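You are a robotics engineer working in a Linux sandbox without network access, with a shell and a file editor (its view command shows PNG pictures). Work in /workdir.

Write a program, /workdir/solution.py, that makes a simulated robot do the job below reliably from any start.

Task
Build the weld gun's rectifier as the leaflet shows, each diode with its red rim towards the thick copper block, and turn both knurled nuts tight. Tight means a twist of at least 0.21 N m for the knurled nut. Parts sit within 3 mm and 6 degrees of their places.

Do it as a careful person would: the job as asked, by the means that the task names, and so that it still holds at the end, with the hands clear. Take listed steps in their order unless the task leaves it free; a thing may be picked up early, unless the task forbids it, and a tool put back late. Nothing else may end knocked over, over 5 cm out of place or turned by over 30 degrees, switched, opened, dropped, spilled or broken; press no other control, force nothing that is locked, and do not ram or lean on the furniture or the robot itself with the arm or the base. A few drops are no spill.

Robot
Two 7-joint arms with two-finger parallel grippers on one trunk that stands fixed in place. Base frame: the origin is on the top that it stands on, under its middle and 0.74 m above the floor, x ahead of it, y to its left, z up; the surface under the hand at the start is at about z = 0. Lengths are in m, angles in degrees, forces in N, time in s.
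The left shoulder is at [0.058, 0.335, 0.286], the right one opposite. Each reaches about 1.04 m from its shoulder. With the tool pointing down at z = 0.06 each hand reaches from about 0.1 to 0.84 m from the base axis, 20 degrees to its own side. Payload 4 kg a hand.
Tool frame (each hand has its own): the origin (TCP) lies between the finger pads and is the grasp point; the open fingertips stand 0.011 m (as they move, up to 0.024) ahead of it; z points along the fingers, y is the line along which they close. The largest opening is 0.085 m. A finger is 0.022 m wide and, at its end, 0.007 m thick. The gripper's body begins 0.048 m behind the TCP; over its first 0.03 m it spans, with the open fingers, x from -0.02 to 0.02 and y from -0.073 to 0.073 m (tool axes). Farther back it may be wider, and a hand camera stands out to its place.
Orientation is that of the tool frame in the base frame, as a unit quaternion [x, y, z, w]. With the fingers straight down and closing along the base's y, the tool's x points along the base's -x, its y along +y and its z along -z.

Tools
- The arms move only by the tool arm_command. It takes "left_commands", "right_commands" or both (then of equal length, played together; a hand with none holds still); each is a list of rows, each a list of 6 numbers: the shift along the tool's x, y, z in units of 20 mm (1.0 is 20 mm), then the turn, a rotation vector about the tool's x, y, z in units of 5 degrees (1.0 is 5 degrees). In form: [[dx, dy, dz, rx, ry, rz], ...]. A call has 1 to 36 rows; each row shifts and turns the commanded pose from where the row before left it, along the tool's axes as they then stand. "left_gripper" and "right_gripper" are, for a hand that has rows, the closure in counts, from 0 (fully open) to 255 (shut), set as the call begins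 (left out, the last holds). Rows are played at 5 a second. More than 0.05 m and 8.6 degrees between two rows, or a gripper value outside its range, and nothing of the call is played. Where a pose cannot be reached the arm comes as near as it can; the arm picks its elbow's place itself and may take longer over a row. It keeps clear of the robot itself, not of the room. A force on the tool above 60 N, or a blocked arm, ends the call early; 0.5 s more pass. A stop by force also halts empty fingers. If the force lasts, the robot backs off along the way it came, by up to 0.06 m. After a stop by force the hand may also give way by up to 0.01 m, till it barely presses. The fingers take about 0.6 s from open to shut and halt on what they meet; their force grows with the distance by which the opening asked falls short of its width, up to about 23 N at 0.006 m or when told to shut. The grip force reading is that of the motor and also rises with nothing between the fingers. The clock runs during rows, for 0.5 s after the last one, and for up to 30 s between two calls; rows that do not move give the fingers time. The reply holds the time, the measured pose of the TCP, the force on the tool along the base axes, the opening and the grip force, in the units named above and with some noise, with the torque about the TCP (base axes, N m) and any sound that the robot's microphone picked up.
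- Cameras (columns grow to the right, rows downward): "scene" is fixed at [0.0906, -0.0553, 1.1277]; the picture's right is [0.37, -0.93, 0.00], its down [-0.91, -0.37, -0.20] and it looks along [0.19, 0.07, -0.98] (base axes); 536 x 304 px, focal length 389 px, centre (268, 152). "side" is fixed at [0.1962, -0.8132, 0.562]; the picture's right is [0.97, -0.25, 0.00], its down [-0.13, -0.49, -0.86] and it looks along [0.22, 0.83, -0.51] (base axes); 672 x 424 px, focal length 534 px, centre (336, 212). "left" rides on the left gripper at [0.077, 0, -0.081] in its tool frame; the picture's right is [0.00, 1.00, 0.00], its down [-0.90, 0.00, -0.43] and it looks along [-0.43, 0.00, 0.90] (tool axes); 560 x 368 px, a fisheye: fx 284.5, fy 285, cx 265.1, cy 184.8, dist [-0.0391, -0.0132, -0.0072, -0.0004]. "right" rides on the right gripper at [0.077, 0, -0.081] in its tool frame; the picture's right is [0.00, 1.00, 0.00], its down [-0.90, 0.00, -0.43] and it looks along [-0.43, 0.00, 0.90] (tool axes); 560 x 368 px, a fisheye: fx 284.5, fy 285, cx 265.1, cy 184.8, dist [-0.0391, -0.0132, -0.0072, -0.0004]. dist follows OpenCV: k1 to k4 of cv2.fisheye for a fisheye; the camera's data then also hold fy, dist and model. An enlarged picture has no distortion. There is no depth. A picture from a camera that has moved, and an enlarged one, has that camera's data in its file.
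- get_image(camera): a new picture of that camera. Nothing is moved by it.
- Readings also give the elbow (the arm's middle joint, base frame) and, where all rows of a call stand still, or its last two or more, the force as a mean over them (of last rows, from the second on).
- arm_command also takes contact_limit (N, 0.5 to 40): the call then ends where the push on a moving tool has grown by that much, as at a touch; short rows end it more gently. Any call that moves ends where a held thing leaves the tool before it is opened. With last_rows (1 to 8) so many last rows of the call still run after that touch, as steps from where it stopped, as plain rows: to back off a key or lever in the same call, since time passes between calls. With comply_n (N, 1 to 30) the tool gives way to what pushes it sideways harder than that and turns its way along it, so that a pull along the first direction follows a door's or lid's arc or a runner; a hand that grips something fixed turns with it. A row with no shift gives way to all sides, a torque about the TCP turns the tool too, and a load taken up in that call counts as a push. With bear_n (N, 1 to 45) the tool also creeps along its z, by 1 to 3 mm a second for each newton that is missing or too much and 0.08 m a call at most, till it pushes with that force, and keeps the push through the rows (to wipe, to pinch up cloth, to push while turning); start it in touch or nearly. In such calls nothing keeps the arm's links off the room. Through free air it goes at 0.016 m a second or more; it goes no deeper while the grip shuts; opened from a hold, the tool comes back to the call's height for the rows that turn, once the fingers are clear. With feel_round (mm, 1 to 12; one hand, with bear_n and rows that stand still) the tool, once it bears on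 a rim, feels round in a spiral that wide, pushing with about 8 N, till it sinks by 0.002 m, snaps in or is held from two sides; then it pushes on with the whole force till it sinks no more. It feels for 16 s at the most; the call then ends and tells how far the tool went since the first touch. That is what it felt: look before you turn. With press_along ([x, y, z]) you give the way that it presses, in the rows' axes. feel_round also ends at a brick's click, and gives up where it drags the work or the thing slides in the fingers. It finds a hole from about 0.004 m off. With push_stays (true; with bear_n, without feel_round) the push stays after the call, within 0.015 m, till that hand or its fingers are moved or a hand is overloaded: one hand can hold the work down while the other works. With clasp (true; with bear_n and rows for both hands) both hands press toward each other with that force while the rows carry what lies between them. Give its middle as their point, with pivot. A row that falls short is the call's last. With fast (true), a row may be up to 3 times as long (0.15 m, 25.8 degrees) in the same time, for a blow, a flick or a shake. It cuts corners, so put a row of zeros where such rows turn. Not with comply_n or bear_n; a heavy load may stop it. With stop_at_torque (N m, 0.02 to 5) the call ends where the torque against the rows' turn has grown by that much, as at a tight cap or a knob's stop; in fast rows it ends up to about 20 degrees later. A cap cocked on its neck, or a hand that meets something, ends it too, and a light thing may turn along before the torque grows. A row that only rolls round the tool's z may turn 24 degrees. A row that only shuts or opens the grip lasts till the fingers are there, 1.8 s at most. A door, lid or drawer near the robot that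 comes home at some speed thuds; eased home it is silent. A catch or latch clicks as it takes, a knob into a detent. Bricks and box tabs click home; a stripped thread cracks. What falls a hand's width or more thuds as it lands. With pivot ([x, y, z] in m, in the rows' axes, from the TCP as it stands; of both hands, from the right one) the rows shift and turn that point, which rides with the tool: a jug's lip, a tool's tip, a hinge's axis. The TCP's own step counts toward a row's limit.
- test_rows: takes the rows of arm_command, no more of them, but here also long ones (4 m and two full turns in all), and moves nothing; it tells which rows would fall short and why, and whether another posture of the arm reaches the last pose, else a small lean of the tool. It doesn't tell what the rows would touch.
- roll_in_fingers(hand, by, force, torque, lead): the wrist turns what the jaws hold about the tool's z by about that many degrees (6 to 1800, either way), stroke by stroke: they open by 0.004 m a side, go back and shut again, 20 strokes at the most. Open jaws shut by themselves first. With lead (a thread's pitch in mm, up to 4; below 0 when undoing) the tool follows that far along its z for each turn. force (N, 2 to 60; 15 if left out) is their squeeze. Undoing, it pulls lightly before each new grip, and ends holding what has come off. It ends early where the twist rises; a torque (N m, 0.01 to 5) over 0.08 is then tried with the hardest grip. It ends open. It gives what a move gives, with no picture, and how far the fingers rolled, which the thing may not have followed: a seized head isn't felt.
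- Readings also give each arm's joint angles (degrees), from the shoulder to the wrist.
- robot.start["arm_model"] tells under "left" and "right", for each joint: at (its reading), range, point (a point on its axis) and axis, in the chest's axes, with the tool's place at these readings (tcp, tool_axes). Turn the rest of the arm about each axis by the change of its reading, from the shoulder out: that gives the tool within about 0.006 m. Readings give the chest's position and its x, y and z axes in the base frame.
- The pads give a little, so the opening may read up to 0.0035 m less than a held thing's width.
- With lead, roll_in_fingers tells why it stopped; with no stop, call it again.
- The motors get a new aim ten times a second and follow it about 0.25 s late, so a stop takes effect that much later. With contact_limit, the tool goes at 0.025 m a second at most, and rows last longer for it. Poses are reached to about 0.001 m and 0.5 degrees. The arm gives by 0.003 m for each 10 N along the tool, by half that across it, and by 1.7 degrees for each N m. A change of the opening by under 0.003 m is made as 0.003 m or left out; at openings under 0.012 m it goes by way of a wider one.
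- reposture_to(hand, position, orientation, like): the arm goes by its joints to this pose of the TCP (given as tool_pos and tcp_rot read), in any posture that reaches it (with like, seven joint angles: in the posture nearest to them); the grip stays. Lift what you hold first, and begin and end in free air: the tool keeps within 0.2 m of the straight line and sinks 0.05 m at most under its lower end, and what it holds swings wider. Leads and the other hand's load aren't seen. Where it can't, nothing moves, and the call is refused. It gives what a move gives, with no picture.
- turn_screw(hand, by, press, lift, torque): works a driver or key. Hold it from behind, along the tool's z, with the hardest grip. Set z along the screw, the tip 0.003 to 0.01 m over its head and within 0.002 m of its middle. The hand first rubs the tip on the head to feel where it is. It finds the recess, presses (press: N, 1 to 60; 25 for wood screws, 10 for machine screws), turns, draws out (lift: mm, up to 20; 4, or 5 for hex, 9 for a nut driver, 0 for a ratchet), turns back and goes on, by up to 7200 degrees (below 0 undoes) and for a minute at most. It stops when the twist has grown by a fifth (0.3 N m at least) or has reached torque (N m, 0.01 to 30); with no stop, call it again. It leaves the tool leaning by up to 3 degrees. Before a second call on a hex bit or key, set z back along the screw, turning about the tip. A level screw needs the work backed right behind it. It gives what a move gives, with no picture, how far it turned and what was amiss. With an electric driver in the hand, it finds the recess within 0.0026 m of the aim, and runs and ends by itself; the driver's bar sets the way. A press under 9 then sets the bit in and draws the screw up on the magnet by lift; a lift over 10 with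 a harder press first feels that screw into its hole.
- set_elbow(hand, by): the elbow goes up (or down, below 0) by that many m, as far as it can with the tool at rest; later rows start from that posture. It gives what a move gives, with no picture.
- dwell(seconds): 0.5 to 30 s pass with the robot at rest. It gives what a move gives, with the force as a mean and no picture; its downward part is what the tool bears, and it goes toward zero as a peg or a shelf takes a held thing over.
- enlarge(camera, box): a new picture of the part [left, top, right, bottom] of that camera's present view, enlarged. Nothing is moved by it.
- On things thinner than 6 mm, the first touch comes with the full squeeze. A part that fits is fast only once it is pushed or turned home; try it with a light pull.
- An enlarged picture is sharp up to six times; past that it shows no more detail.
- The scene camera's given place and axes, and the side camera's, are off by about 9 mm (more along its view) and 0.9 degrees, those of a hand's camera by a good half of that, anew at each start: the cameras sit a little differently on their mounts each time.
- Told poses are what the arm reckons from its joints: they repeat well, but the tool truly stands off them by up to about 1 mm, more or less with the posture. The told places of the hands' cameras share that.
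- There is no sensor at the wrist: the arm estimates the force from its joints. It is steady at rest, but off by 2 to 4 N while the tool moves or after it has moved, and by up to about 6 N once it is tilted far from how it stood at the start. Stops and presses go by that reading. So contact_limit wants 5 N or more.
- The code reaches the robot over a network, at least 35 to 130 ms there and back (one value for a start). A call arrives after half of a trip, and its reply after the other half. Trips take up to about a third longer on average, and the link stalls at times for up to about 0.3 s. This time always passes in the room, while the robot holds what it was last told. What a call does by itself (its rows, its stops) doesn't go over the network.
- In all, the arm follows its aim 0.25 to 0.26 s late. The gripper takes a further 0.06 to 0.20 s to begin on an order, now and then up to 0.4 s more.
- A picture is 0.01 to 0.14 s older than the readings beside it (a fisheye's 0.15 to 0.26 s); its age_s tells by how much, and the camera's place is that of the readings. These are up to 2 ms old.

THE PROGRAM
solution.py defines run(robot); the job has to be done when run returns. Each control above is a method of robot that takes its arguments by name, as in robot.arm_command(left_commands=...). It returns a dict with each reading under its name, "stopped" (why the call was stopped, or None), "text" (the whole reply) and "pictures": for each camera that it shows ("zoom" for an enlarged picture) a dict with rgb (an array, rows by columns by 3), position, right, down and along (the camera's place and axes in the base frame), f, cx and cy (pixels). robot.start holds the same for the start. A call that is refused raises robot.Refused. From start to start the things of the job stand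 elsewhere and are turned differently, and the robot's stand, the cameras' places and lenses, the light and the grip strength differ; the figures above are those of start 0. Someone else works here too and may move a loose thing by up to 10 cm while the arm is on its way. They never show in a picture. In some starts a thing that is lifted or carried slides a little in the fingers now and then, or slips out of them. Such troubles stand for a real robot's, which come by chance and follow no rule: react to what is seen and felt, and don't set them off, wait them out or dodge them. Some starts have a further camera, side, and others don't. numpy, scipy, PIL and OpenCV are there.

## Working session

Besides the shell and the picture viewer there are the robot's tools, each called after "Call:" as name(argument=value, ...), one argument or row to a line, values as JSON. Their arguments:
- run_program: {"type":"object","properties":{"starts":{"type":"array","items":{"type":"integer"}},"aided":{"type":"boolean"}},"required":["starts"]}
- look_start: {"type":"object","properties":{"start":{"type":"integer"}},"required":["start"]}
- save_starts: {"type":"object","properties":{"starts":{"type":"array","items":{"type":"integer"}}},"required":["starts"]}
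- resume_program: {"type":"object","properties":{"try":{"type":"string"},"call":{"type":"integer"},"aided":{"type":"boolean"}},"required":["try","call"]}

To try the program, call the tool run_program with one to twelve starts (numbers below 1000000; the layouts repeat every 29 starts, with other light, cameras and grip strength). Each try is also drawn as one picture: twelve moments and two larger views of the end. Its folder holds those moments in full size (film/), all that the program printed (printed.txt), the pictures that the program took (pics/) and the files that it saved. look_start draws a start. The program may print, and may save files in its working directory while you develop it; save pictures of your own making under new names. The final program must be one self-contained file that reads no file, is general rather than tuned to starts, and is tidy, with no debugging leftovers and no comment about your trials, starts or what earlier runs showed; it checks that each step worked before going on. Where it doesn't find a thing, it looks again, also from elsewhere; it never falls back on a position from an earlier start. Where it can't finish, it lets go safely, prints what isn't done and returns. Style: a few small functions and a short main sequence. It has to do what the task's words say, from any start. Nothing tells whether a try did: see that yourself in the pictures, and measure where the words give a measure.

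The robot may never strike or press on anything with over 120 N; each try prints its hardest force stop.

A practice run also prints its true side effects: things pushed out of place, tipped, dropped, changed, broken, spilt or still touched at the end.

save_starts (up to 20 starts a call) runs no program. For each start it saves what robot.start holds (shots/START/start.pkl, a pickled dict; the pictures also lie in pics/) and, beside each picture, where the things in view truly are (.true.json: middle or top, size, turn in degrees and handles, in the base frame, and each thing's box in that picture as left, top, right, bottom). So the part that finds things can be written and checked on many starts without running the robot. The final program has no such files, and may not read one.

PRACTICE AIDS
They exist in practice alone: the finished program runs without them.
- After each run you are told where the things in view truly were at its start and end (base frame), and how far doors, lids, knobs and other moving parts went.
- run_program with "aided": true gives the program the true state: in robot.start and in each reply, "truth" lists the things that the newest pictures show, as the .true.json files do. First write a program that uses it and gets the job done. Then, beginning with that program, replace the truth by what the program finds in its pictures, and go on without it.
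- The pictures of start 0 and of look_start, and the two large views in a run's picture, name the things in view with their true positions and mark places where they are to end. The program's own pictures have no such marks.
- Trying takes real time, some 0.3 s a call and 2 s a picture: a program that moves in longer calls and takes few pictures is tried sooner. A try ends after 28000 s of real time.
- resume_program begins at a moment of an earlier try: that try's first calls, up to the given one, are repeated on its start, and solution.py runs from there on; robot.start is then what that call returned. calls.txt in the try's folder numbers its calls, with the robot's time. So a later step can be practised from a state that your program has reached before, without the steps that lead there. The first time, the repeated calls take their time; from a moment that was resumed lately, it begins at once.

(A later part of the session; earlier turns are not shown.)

View /workdir/tmp/o.png

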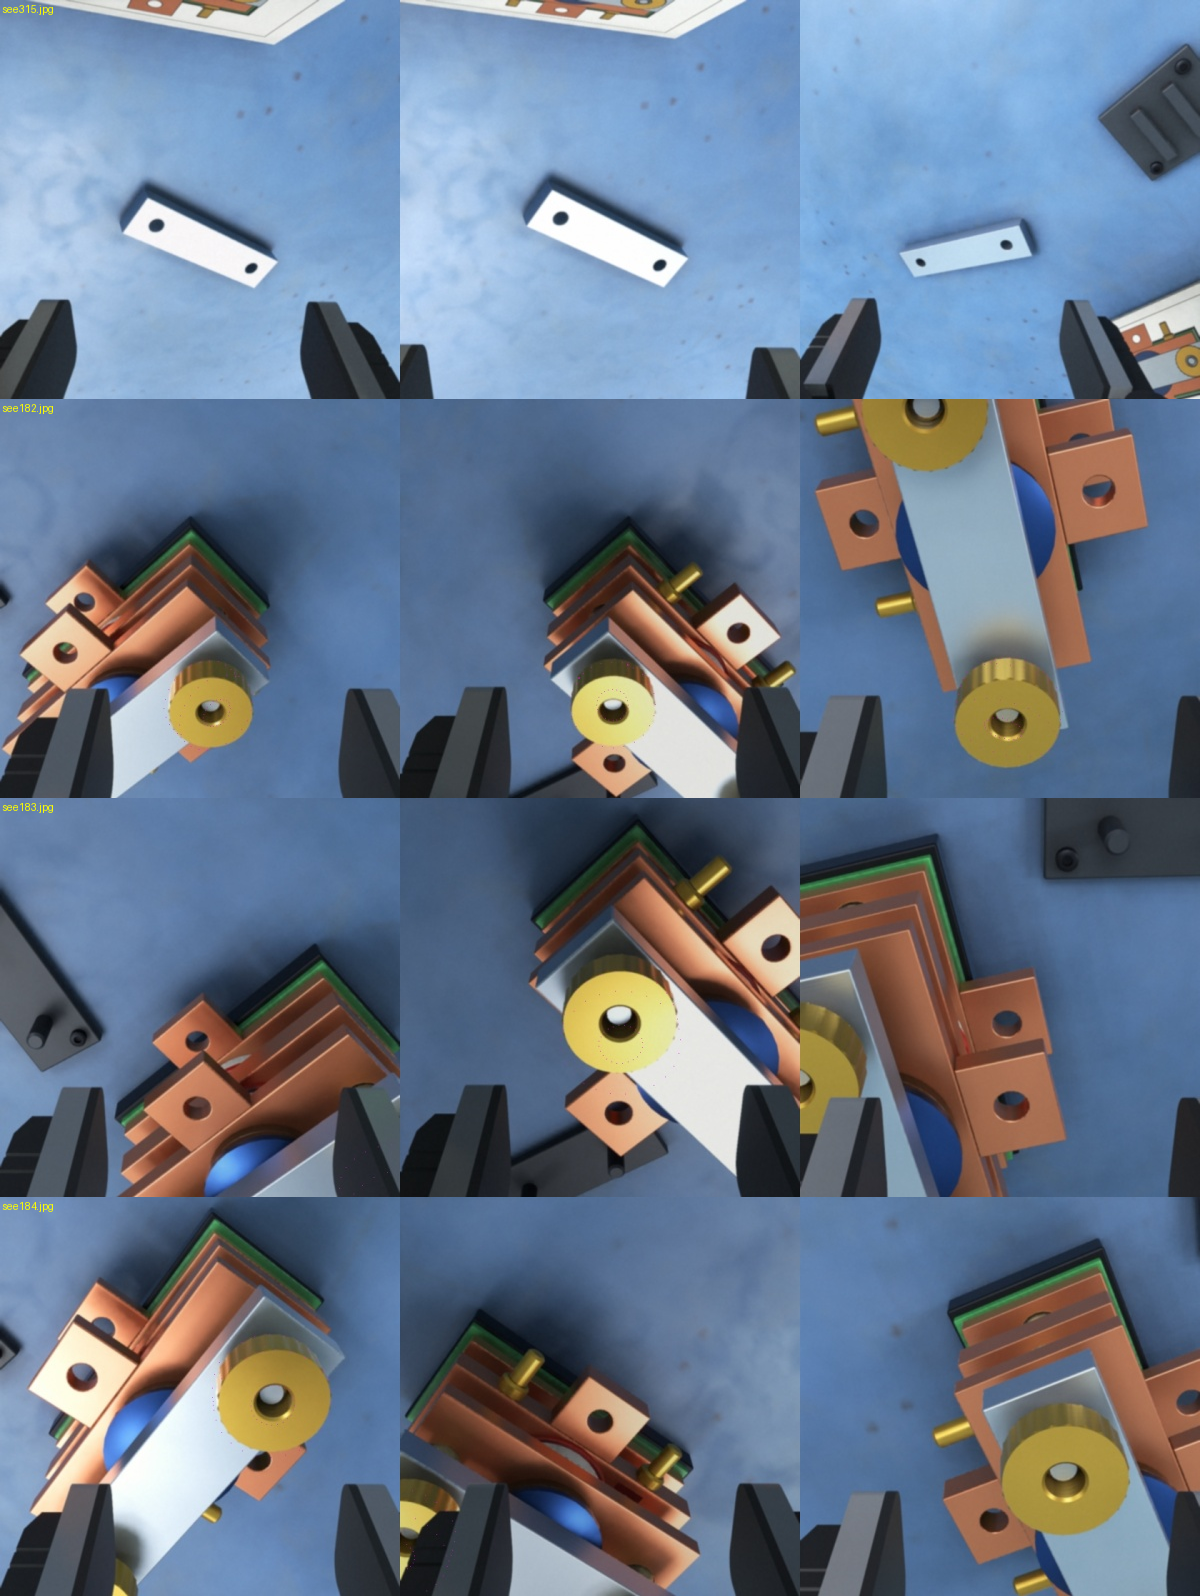

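```bash
cd /workdir && ls && wc -l src/* && cat src/a_geom.py src/b_parts.py
```

```text
base.py
build.sh
dbg.py
dbg_end.py
dims.py
dims2.py
dims3.py
dtest.py
e1.py
e2.py
e3.py
e4.py
e5.py
ebase.py
ins.py
leaf.py
lg.sh
lib0.py
mont.py
off.py
pics
plotlay.py
rl.py
runs
shots
solution.py
src
start0
stats.py
sub.py
t1.py
t2.py
t3.py
t4.py
t5.py
t6.py
tmp
tr.py
  198 src/a_geom.py
  174 src/b_parts.py
  191 src/c_vision.py
  194 src/d_arm.py
  174 src/e_route.py
  234 src/f_find.py
  145 src/g_fallen.py
  181 src/h_plan.py
  377 src/i_handle.py
 1868 total
"""Builds the weld gun's rectifier with two arms, by sight and touch."""
from collections import namedtuple
from contextlib import contextmanager, suppress
from dataclasses import dataclass, replace
from functools import lru_cache
from itertools import islice, product

import cv2
import numpy as np
from scipy.ndimage import maximum_filter1d
from scipy.optimize import least_squares
from scipy.spatial.transform import Rotation

MM = 0.001


class Trouble(Exception):
    """A step did not work out."""


# ---------------------------------------------------------------- frames (4 x 4, metres and degrees)

def shift(x=0.0, y=0.0, z=0.0):
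    frame = np.eye(4)
    frame[:3, 3] = x, y, z
    return frame


def turn(x=0.0, y=0.0, z=0.0):
    frame = np.eye(4)
    frame[:3, :3] = cv2.Rodrigues(np.radians([x, y, z], dtype=float))[0]
    return frame


def inverse(frame):
    return np.linalg.inv(frame)


def moved(frame, points):
    return np.asarray(points) @ frame[:3, :3].T + frame[:3, 3]


def twist(six):
    return shift(*six[:3]) @ turn(*six[3:])


def six_of(frame):
    return np.r_[frame[:3, 3], Rotation.from_matrix(frame[:3, :3]).as_rotvec(degrees=True)]


def first(items):
    return items[0]


def unit(v):
    return v / np.maximum(np.linalg.norm(v, axis=-1, keepdims=True), 1e-12)


def wrap(angle):
    return (angle + 180) % 360 - 180


def bearing(v):
    return np.degrees(np.arctan2(v[1], v[0]))


def yaw_of(frame):
    return bearing(frame[:2, 0])


def tilt_of(frame):
    return np.degrees(np.arccos(min(frame[2, 2], 1.0)))


def lean_of(tool):
    return bearing([-tool[2, 2], tool[2, 0]])


def apart(a, b):
    """Distance of two frames as seen from above."""
    return np.linalg.norm(a[:2, 3] - b[:2, 3])


def flat(x, y, yaw=0.0, z=0.0):
    return shift(x, y, z) @ turn(z=yaw)


def levelled(frame, z):
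    return flat(*frame[:2, 3], yaw_of(frame), z)


def raised(frame, by):
    return shift(z=by) @ frame


def aimed(start, end):
    """A frame at start whose z points at end."""
    v = np.subtract(end, start)
    return flat(*start[:2], bearing(v), start[2]) @ turn(y=bearing([v[2], np.hypot(*v[:2])]))


def tool_frame(point, yaw, lean=0.0):
    """Fingers down, camera side towards yaw; with lean the fingers point towards that side."""
    return shift(*point) @ turn(z=yaw) @ turn(y=-lean) @ turn(x=180)


# ---------------------------------------------------------------- shapes (sizes in mm)

def box(x0, x1, y0, y1, z0, z1):
    return np.array([[x0, y0], [x1, y0], [x1, y1], [x0, y1]]) * MM, z0 * MM, z1 * MM


def disc(width, z0, z1, x=0.0, y=0.0):
    a = np.arange(24) * np.pi / 12
    return (np.c_[np.cos(a), np.sin(a)] * width / 2 * 1.004 + [x, y]) * MM, z0 * MM, z1 * MM


def outward(outline):
    along = unit(np.roll(outline, -1, 0) - outline)
    return np.c_[along[:, 1], -along[:, 0], np.zeros(len(outline))]


def prism_planes(outline, z0, z1):
    normals = outward(outline)
    return np.vstack([np.c_[normals, -(normals[:, :2] * outline).sum(1)], [0, 0, 1, -z1], [0, 0, -1, z0]])


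def rim_edges(outline, z, side, hole=False):
    edges, face = [], np.array([0.0, 0.0, side])
    for a, b, normal in zip(outline, np.roll(outline, -1, 0), outward(outline)):
        count = max(1, int(np.linalg.norm(b - a) / (2.2 * MM)))
        for s in (np.arange(count) + 0.5) / count:
            edges.append([[*(a + s * (b - a)), z], [*unit(b - a), 0], face, -face if hole else normal])
    return edges


def prism_edges(outline, z0, z1):
    edges, normals = rim_edges(outline, z1, 1) + rim_edges(outline, z0, -1), outward(outline)
    for p, before, after in zip(outline, np.roll(normals, 1, 0), normals):
        edges += [[[*p, z], [0, 0, 1], before, after] for z in np.arange(z0 + 1.5 * MM, z1 - MM, 2.5 * MM)]
    return edges


def solid(prisms, rims=(), rims_below=()):
    """A shape of upright convex prisms, with the rims (width, z, x, y) of holes in their upper or lower faces."""
    edges = [edge for prism in prisms for edge in prism_edges(*prism)]
    for side, group in ((1, rims), (-1, rims_below)):
        for width, z, *centre in group:
            edges += rim_edges(disc(width, z, z, *centre)[0], z * MM, side, hole=True)
    hulls = [np.array([[*p, z] for z in (z0, z1) for p in outline]) for outline, z0, z1 in prisms]
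    return Shape([prism_planes(*prism) for prism in prisms], hulls, np.array(edges))


def joined(*pieces):
    """One shape of several, each with its frame."""
    edges = [np.concatenate([moved(frame, shape.edges[:, :1]), shape.edges[:, 1:] @ frame[:3, :3].T], axis=1)
             for shape, frame in pieces]
    return Shape([planes @ inverse(frame) for shape, frame in pieces for planes in shape.planes],
                 [moved(frame, hull) for shape, frame in pieces for hull in shape.hulls], np.concatenate(edges))


class Shape:
    """Convex bodies, by their planes and their corners, and points on their edges with the tangent and both faces."""

    def __init__(self, planes, hulls, edges):
        self.planes, self.hulls, self.edges = planes, hulls, edges
        self.points, self.tangents, self.face_a, self.face_b = np.moveaxis(edges, 1, 0)
        self.sharp = (self.face_a * self.face_b).sum(1) < 0.5
        self.corners = np.vstack(hulls)
        self.middle = (self.corners.min(0) + self.corners.max(0)) / 2
        self.radius = np.linalg.norm(self.corners - self.middle, axis=1).max()
        self.height = self.corners[:, 2].max()
        cores = [hull.mean(0) for hull in hulls]
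        self.probes = np.vstack([self.corners, cores, self.points[::1 + len(self.points) // 400]])

    def lowest(self, frame):
        return moved(frame, self.corners)[:, 2].min()

    def grounded(self, frame):
        """The frame put down on the bench, if it nearly is."""
        return raised(frame, -self.lowest(frame)) if self.lowest(frame) < 3 * MM else frame

    def distance(self, points):
        """Lower bound of the points' distance from the shape."""
        return np.min([(points @ p[:, :3].T + p[:, 3]).max(-1) for p in self.planes], axis=0)

    def hides(self, points, eye, grow):
        """Which of the points the shape, grown by that much, hides from the eye."""
        hidden = np.zeros(len(points), bool)
        if (np.linalg.norm(np.cross(unit(points - eye), self.middle - eye), axis=1) > self.radius + 2 * grow).all():
            return hidden
        for planes in (p for p in self.planes if (p @ [*eye, 1]).max() > 0.012):
            start = points @ planes[:, :3].T + planes[:, 3] - grow
            rate = (eye - points) @ planes[:, :3].T + 1e-12
            cross = -start / rate
            enter = np.where(rate < 0, cross, 0).max(1).clip(0)
            hidden |= enter < np.where(rate > 0, cross, 1).min(1).clip(max=1)
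        return hidden


# ---------------------------------------------------------------- the parts (sizes in mm)

# Ranges of brightness, redness and blueness, each as a log ratio to the bench's own blue.
COLOURS = {
    'bench': [(-0.8, 0.32, -0.13, 0.11, -0.1, 0.1)],
    'black': [(-9, -0.45, 0.06, 0.33, -0.3, -0.03)],
    'green': [(-0.7, 9, -9, -0.03, -9, -0.38)],
    'copper': [(-0.3, 9, 0.45, 0.95, -0.72, -0.33), (0.35, 9, 0.23, 0.7, -0.65, -0.21)],
    'brown': [(-1.0, 0.08, 0.32, 0.72, -0.6, -0.25)],
    'pale': [(0.16, 9, 0.03, 0.36, -0.38, -0.1)],
    'blue': [(-9, 9, -9, -0.1, 0.13, 9)],
    'cream': [(-0.8, 9, 0.16, 0.42, -0.75, -0.32)],
    'brass': [(-1.0, 9, 0.22, 0.58, -9, -0.62), (0.3, 9, 0.2, 0.5, -9, -0.42)],
    'paper': [(0.0, 9, 0.19, 0.4, -0.42, -0.25)],
    'red': [(-0.8, 9, 0.55, 9, -0.36, 0.0)],
    'plain': [(-0.06, 0.06, -0.03, 0.03, -0.03, 0.03)],  # in ratio to the mark's own mean colour
}


def ring(width, z):
    a = np.arange(16) * np.pi / 8
    return np.c_[np.cos(a) * width / 2, np.sin(a) * width / 2, np.full(16, z)] * MM


def dots(xs, ys, zs):
    return np.array([[x, y, z] for x in xs for y in ys for z in zs]) * MM


def border(x, y, z):
    return np.vstack([dots(np.linspace(-x, x, 8), (-y, y), [z]), dots((-x, x), np.linspace(-y, y, 6)[1:-1], [z])])


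@dataclass(frozen=True, eq=False)
class Kind:
    name: str
    count: int
    shape: Shape
    marks: tuple        # (colour, points, whether they have it); the first two find the part in a coarse picture
    width: float        # between the fingers, which close along the part's y
    grip: tuple         # the middle of what the fingers hold
    tips: float = 2.0   # height of the fingertips over the part's underside
    yaws: tuple = (0,)  # the turns of the hand with which it can be held, besides those that its period gives
    period: int = 0     # the turn after which it looks the same; 0 for round parts
    faces: tuple = ()   # marks that tell its top from its underside
    lean: float = 20    # how far the hand may lean when it builds the part in
    lift: float = 0.03  # how far it has to rise to be free, in m
    spare: float = 14   # how much wider the fingers open
    pitches: tuple = (0, 65, 70, 180)  # it is set down level, else tipped so that it tilts over level, else on its back

    @property
    def gape(self):
        return min(self.width + self.spare, 85) * MM

    @property
    def over(self):
        """The frame of the part turned over."""
        return shift(z=self.shape.height) @ turn(y=180)


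def copper(name, count, thick, nozzles):
    prisms = [box(-54, 54, -24, 24, 0, thick), box(-14, 14, 24, 48, 0, thick), disc(6, thick, thick + 4)]
    prisms += [box(x - 3.5, x + 3.5, 24, 42, 3, 9) for x in (-30, 30) if nozzles]
    shape = solid(prisms, [(16, thick, 42), (16, thick, -42), (9.3, thick, 0, 36)],
                  [(16, 0, 42), (16, 0, -42), (9.3, 0, 0, 36)])
    marks = (('copper', border(50, 20, thick), True), ('copper', border(60, 30, thick / 2), False),
             ('copper', dots((-10, 10), (29, 36, 43), [thick]), True),
             ('brass', dots((-30, 30), (30, 34, 38), [6]), nozzles))
    faces = (('plain', np.vstack([ring(4, thick + 4), ring(16, thick)]), False),
             ('plain', np.vstack([ring(4, 0), ring(16, 0)]), True))
    return Kind(name, count, shape, marks, width=72, grip=(0, 12, thick / 2), yaws=(0, 180), period=360, faces=faces)


STUD_X, STUD_TOP, SLEEVE_TOP = 42, 111, 87.5
STUDS = [disc(*size, x) for x in (-STUD_X, STUD_X) for size in ((8, 12, STUD_TOP - 1), (6, STUD_TOP - 1, STUD_TOP))]
STUD_TIPS = solid([disc(8, 90, 109.5, x) for x in (-STUD_X, STUD_X)], [(6, 112, x) for x in (-STUD_X, STUD_X)])
BASE = Kind('tie plate', 1, solid([box(-58, 58, -28, 28, 0, 12), *STUDS]),
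            (('black', border(53, 23, 12), True), ('black', border(65, 35, 6), False)),
            width=8, grip=(STUD_X, 0, 85), tips=70, yaws=(90, 270), period=180, lift=0.012)
SLEEVE = Kind('sleeve', 2, solid([disc(14, 0, 75)], [(9, 75)], [(9, 0)]),
              (('cream', dots([0], [0], range(8, 70, 6)), True), ('cream', ring(30, 75), False),
               ('cream', ring(11.5, 75), True)), width=14, grip=(0, 0, 59), tips=45, lean=56, lift=0.048,
              pitches=(0, 90))
BOARD = Kind('insulating board', 1,
             solid([box(-56, 56, -26, 26, 0, 4)], [(16, 4, 42), (16, 4, -42)], [(16, 0, 42), (16, 0, -42)]),
             (('green', border(52, 22, 4), True), ('green', border(62, 32, 2), False)),
             width=52, grip=(0, 0, 2), tips=-1, period=180, lift=0.02)
PLATE = copper('thin copper plate', 2, 8, nozzles=False)
BLOCK = copper('thick copper block', 1, 12, nozzles=True)
DIODE_SHAPE = solid([disc(33.8, 0, 2.3), disc(45, 2.3, 10.2), disc(48, 10.2, 13), disc(33.8, 13, 14)],
                    [(9, 14)], [(9, 0)])
DIODE = Kind('diode', 2, DIODE_SHAPE,
             (('red', ring(41, 13), True), ('red', ring(60, 8), False), ('pale', ring(20, 14), True)),
             width=48, grip=(0, 0, 7), faces=(('red', ring(40, 13), True), ('red', ring(39, 2), False)))
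TURNED_DIODE = Kind('turned diode', 2, joined((DIODE_SHAPE, DIODE.over)),
                    (('pale', ring(39, 12), True), ('pale', ring(60, 8), False), ('red', ring(39, 12), False)),
                    width=45, grip=(0, 0, 9), tips=6, faces=(('red', ring(39, 12), False), ('red', ring(40, 1), True)))
PUCK = Kind('thrust puck', 1, solid([disc(40, 0, 9.5), disc(13.5, 9.5, 14)], (), [(9, 0)]),
            (('brown', ring(32, 10), True), ('brown', ring(54, 5), False), ('brown', ring(8, 14), True)),
            width=40, grip=(0, 0, 5))
SPRING = Kind('disc spring', 1, solid([disc(44, 0, 2.5), disc(17, 2.5, 6)]),
              (('blue', ring(32, 4), True), ('blue', ring(54, 0), False)),
              width=44, grip=(0, 0, 1.5), tips=-2, lift=0.02)
YOKE = Kind('yoke', 1,
            solid([box(-58, 58, -14, 14, 0, 12)], [(10, 12, 42), (10, 12, -42)], [(10, 0, 42), (10, 0, -42)]),
            (('pale', border(54, 10, 12), True), ('pale', border(65, 21, 6), False)),
            width=28, grip=(0, 0, 6), period=180)
NUT = Kind('knurled nut', 2, solid([disc(17, 0, 6), disc(28, 6, 17)], [(10.3, 17)], [(10.3, 0)]),
           (('brass', ring(20, 17), True), ('brass', ring(42, 10), False)), width=28, grip=(0, 0, 11), tips=4, lean=2)
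KINDS = (BASE, BLOCK, PLATE, BOARD, DIODE, YOKE, PUCK, SPRING, NUT, SLEEVE)

# What a part counts as when it lies on its other face.
TURNED_OVER = {DIODE: TURNED_DIODE, TURNED_DIODE: DIODE, SLEEVE: SLEEVE, BOARD: BOARD, YOKE: YOKE}

# The leaflet's steps: each part, its place on the tie plate, and the height at which it meets what guides it there.
# A nut's place is where its thread begins.
Step = namedtuple('Step', 'kind place gate')
STEPS = [Step(kind, flat(x * MM, 0, yaw, z * MM), gate * MM) for kind, x, yaw, z, gate in (
    (SLEEVE, -STUD_X, 0, 12.5, STUD_TOP), (SLEEVE, STUD_X, 0, 12.5, STUD_TOP), (BOARD, 0, 0, 12.5, SLEEVE_TOP),
    (PLATE, 0, 0, 16.5, SLEEVE_TOP), (DIODE, 0, 0, 24.5, 28.5), (BLOCK, 0, 180, 38.5, SLEEVE_TOP),
    (TURNED_DIODE, 0, 0, 50.5, 54.5), (PLATE, 0, 0, 64.5, SLEEVE_TOP), (PUCK, 0, 0, 72.5, 76.5), (SPRING, 0, 0, 82, 86),
    (YOKE, 0, 0, 88, STUD_TOP), (NUT, -STUD_X, 0, 106.3, STUD_TOP), (NUT, STUD_X, 0, 106.3, STUD_TOP))]
NUT_SEAT, PITCH, TIGHT = 100 * MM, 1.25, 0.33

# What the sleeves, the board and the spring are laid out on: its height and its shape.
STANDS = {SLEEVE: (6, solid([box(-19, 19, -19, 19, 0, 7), disc(8, 7, 40)])),
          BOARD: (14, solid([box(-50, 50, -20, 20, 0, 14)])),
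          SPRING: (14, solid([box(-26, 26, -26, 26, 0, 8), disc(40, 8, 14)]))}

# The leaflet's frame lies under the middle of its lower edge, with x pointing behind it.
LEAFLET = solid([(np.array([[0, 0], [195, 0], [147, 268]]) * MM, -212 * MM, 212 * MM)])
LEAFLET_UPRIGHT = turn(x=90)
WALL = solid([box(155, 255, -1000, 1000, 0, 450)])


def leaflet_marks(margin):
    """Paper within the leaflet's lower edge and bare bench around it."""
    along = np.linspace(margin - 210, 210 - margin, 8)
    return (('paper', dots([0.48 * margin], along, [0.88 * margin]), True), ('bench', dots([-margin], along, [0]), True),
            *(('bench', dots((0, 15, 30), [side * (210 + margin)], [0]), True) for side in (1, -1)),
            *(('paper', dots([0], [side * (210 - margin)], [0]) + np.outer((.05, .2, .35, .5, .65), [.147, 0, .266]), True)
              for side in (1, -1)))


@dataclass(eq=False)
class Part:
    kind: Kind
    pose: np.ndarray
    step: Step = None  # the step that it fills, once it is built in
    fallen: bool = False
    tight: bool = False

    @property
    def shape(self):
        return self.kind.shape

    @property
    def askew(self):
        return tilt_of(self.pose) > 0.1

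    def counts_as(self, kind):
        return kind in (self.kind, TURNED_OVER.get(self.kind))

    def lay(self, pose):
        """Notes a measured pose in its plainest form: face up, y level if it is round, level if it nearly is."""
        if pose[2, 2] < 0 and self.kind in TURNED_OVER:
            self.kind, pose = TURNED_OVER[self.kind], pose @ self.kind.over
        if tilt_of(pose) < 3:
            pose = levelled(pose, pose[2, 3])
        elif not self.kind.period:
            pose = min((pose @ turn(z=bearing(pose[2, :2]) + side) for side in (0, 180)),
                       key=lambda p: np.linalg.norm(p - pose))
        self.pose = self.shape.grounded(pose)
```

```bash
cd /workdir && cat src/c_vision.py
```

```text
# ---------------------------------------------------------------- pictures: colours

class Picture:
    """A picture with its camera's frame, corrected by the mount's measured error."""

    def __init__(self, data, mount=np.eye(4), bench=None):
        self.told = shift(*data['position'])
        axes = np.c_[data['right'], data['down'], data['along']]
        self.told[:3, :3] = Rotation.from_matrix(axes).as_matrix()
        self.frame = self.told @ mount
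        self.focal = np.array([data['f'], data.get('fy', data['f'])])
        self.centre = np.array([data['cx'], data['cy']]) - 0.5
        self.fisheye = data.get('dist')
        self.bench = bench
        self.smooth = cv2.GaussianBlur(data['rgb'].astype(np.float32), (0, 0), 0.9)
        self.open = np.ones(self.smooth.shape[:2], np.uint8)
        self.screens = []

    def project(self, points, frame=None):
        p = moved(inverse(self.frame if frame is None else frame), points)
        if self.fisheye is None:
            return p[..., :2] / np.maximum(p[..., 2:], 1e-3) * self.focal + self.centre
        radius = np.linalg.norm(p[..., :2], axis=-1, keepdims=True) + 1e-12
        angle = np.arctan2(radius, p[..., 2:]).clip(max=1.3)
        bent = angle * np.polyval([*self.fisheye[::-1], 1], angle ** 2)
        return p[..., :2] / radius * bent * self.focal + self.centre

    def scale(self, pose):
        """Pixels to the metre at the distance of a pose."""
        return self.focal[0] / np.linalg.norm(self.frame[:3, 3] - pose[:3, 3])

    def holds(self, pixels, border=4):
        return ((pixels > border) & (pixels < np.array(self.open.shape[::-1]) - 1 - border)).all(-1)

    def covered_by(self, shapes):
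        """The pixels that these shapes cover."""
        covered = np.zeros_like(self.open)
        for shape, frame in shapes:
            for hull in shape.hulls:
                corners = moved(frame, np.linspace(*np.split(hull, 2), 4).reshape(-1, 3))
                corners = corners[moved(inverse(self.frame), corners)[:, 2] > 0.03]
                if len(corners) > 2:
                    cv2.fillConvexPoly(covered, cv2.convexHull(self.project(corners).astype(np.int32)), 1)
        return covered

    def blank(self, shapes):
        """Leaves what these shapes cover out of the search for colours."""
        self.open &= 1 - self.covered_by(shapes)
        return self

    def colours(self, points):
        """The colours at a table of points, and which of them are in view."""
        pixels = self.project(points).astype(np.float32)
        return sample(self.smooth, pixels), cv2.remap(self.open, pixels, None, cv2.INTER_NEAREST) > 0

    def likeness(self, colour, points):
        rgb, in_view = self.colours(points)
        return alikeness(tones(rgb) - self.bench, colour) * in_view, in_view


def sample(image, pixels):
    return cv2.remap(image, pixels.astype(np.float32), None, cv2.INTER_LINEAR, borderMode=cv2.BORDER_REPLICATE)


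def tones(rgb):
    """Brightness, redness and blueness."""
    red, green, blue = np.moveaxis(np.log(rgb + 8), -1, 0)
    return np.stack([(red + green + blue) / 3, red - green, blue - green], -1)


def alikeness(tone, colour):
    soft = np.array([0.16, 0.08, 0.08])
    within = [np.minimum(tone - ends[::2], ends[1::2] - tone) / soft + 0.8 for ends in COLOURS[colour]]
    return np.min(within, axis=-1).max(0).clip(0, 1)


def bench_tone(picture):
    """The colour of the bench where it shines least; it is mostly bare just ahead of the shoulders."""
    rgb, in_view = picture.colours(dots(range(150, 500, 10), range(-300, 301, 10), [0])[None])
    tone = tones(rgb[in_view])
    tone = tone[np.argsort(tone @ [0, 1, -1])]
    return np.median(tone[len(tone) // 20:len(tone) // 3], axis=0)


def resemblance(pictures, marks, pose, offsets=np.zeros((1, 3))):
    """How well the colours fit the marks, from 0 to 1, for each offset of the pose."""
    score = np.ones(len(offsets))
    for colour, points, has in marks:
        alike, seen = np.sum([p.likeness(colour, moved(pose, points) + offsets[:, None]) for p in pictures], axis=0)
        share = (alike / seen.clip(1)).sum(1) / (seen > 0).sum(1).clip(0.7 * len(points))
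        score *= share if has else 1 - share
    return score


def scan(pictures, marks, pose, span, turns, steps=15):
    """Slides and turns the marks in their own plane to where their colours fit best."""
    offsets = np.mgrid[-span:span:steps * 1j, -span:span:steps * 1j].reshape(2, -1).T @ pose[:3, :2].T
    scores = np.array([resemblance(pictures, marks, pose @ turn(z=angle), offsets) for angle in turns])
    near_best = scores >= 0.95 * scores.max()
    i = (scores * near_best).sum(1).argmax()
    return shift(*offsets[near_best[i]].mean(0)) @ pose @ turn(z=turns[i]), scores.max()


# ---------------------------------------------------------------- pictures: edges

def hidden(picture, points, screens):
    """Which of the points lie behind one of the screens."""
    eye, covered = picture.frame[:3, 3], np.zeros(len(points), bool)
    points = points + unit(eye - points) * 1.5 * MM
    for shape, frame in screens:
        back = inverse(frame)
        covered |= shape.hides(moved(back, points), moved(back, eye), 0.5 * MM)
    return covered


def visible_edges(picture, shape, pose, screens, outline_only=False):
    """The shape's edge points that the picture should show, with their pixels and the normals there."""
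    eye = moved(inverse(pose), picture.frame[:3, 3])
    ray = unit(eye - shape.points)
    a, b = (shape.face_a * ray).sum(1), (shape.face_b * ray).sum(1)
    keep = ((a > 0) != (b > 0)) & (((shape.face_a * shape.face_b).sum(1) > -0.9) | (a > 0))
    if not outline_only:
        keep |= shape.sharp & (np.minimum(a, b) > 0.2)
    points, tangents = shape.points[keep], shape.tangents[keep]
    world = moved(pose, points)
    pixels = picture.project(world)
    along = unit(picture.project(moved(pose, points + tangents * 0.2 * MM)) - pixels)
    keep = (~shape.hides(points + ray[keep] * 0.5 * MM, eye, -0.1 * MM) & ~hidden(picture, world, screens)
            & picture.holds(pixels))
    return points[keep], pixels[keep], np.c_[-along[:, 1], along[:, 0]][keep]


def nearest_edges(picture, pixels, normals, reach):
    """For each pixel, the offset along its normal to the colour step that fits best, and that step's size."""
    steps = np.arange(-int(reach) - 3, int(reach) + 4)
    profile = sample(picture.smooth, pixels[:, None] + normals[:, None] * steps[:, None])
    slope = np.linalg.norm(profile[:, 2:] - profile[:, :-2], axis=2)
    before, here, after = slope[:, :-2], slope[:, 1:-1], slope[:, 2:]
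    merit = np.sqrt(here) * ((here >= before) & (here >= after)) * np.exp(-(steps[2:-2] / reach) ** 2)
    rows, best = np.arange(len(pixels)), merit.argmax(1)
    before, here, after = before[rows, best], here[rows, best], after[rows, best]
    fraction = (0.5 * (before - after) / np.minimum(before - 2 * here + after, -1e-6)).clip(-1, 1)
    return steps[2:-2][best] + fraction, here * (merit.max(1) > 0)


def edge_misses(picture, shape, start, change, reach):
    """For each visible edge point: how it moves with the pose, how far off it is, and how clear its edge is."""
    pose = start @ twist(change)
    points, pixels, normals = visible_edges(picture, shape, pose, picture.screens, reach > 1.2 * MM)
    if not len(points):
        return np.zeros((0, 9))
    scale = picture.scale(pose)
    offsets, sizes = nearest_edges(picture, pixels, normals, max(2.0, reach * scale))
    slopes = [((picture.project(moved(start @ twist(change + n), points)) - pixels) * normals).sum(1) / n.max()
              for n in np.diag([0.1 * MM] * 3 + [0.1] * 3)]
    return np.c_[np.array(slopes).T / scale, offsets / scale, np.clip((sizes - 3) / 16, 0, 1),
                 np.full(len(points), 0.3 * MM + 0.4 / scale)]


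def refine(pictures, shape, pose, slack, searches=(2.5, 1.5, 1.0, 0.6, 0.4, 0.4)):
    """Fits the shape's edges to the pictures; slack (mm, degrees) is how far the pose may be off along its axes.
    Returns the pose and the share of the edges that the pictures bear out."""
    change, slack = np.zeros(6), np.array(slack) * [MM, MM, MM, 1, 1, 1] + 1e-9
    for reach in np.array(searches) * MM:
        table = np.vstack([edge_misses(picture, shape, pose, change, reach) for picture in pictures])
        if len(table) < 12:
            return pose, 0.0
        rows, (misses, trust, allowed) = table[:, :6] * slack, table[:, 6:].T
        left, noise = misses, max(0.12 * MM, reach / 4)
        for _ in range(6):
            w = trust / (1 + (left / noise) ** 2) ** 2 / (3 * noise) ** 2
            step = np.linalg.solve(rows.T @ (rows * w[:, None]) + np.eye(6), rows.T @ (w * misses) - change / slack)
            left = misses - rows @ step
        change = change + step * slack
    return pose @ twist(change), np.mean((np.abs(left) < allowed) & (trust > 0.15))


def face_fits(pictures, kind, pose):
    """Whether the pictures show the face that the part would turn to them in that pose."""
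    for colour, points, has in kind.faces:
        points, votes = moved(pose, points), []
        for picture in pictures:
            rgb, in_view = picture.colours(points[None])
            tone = tones(rgb[in_view & ~hidden(picture, points, [(kind.shape, pose), *picture.screens])])
            if len(tone) > 0.7 * len(points):
                votes += list(alikeness(tone - (tone.mean(0) if colour == 'plain' else picture.bench), colour))
        if votes and (np.mean(votes) > 0.5) != has:
            return False
    return True
```

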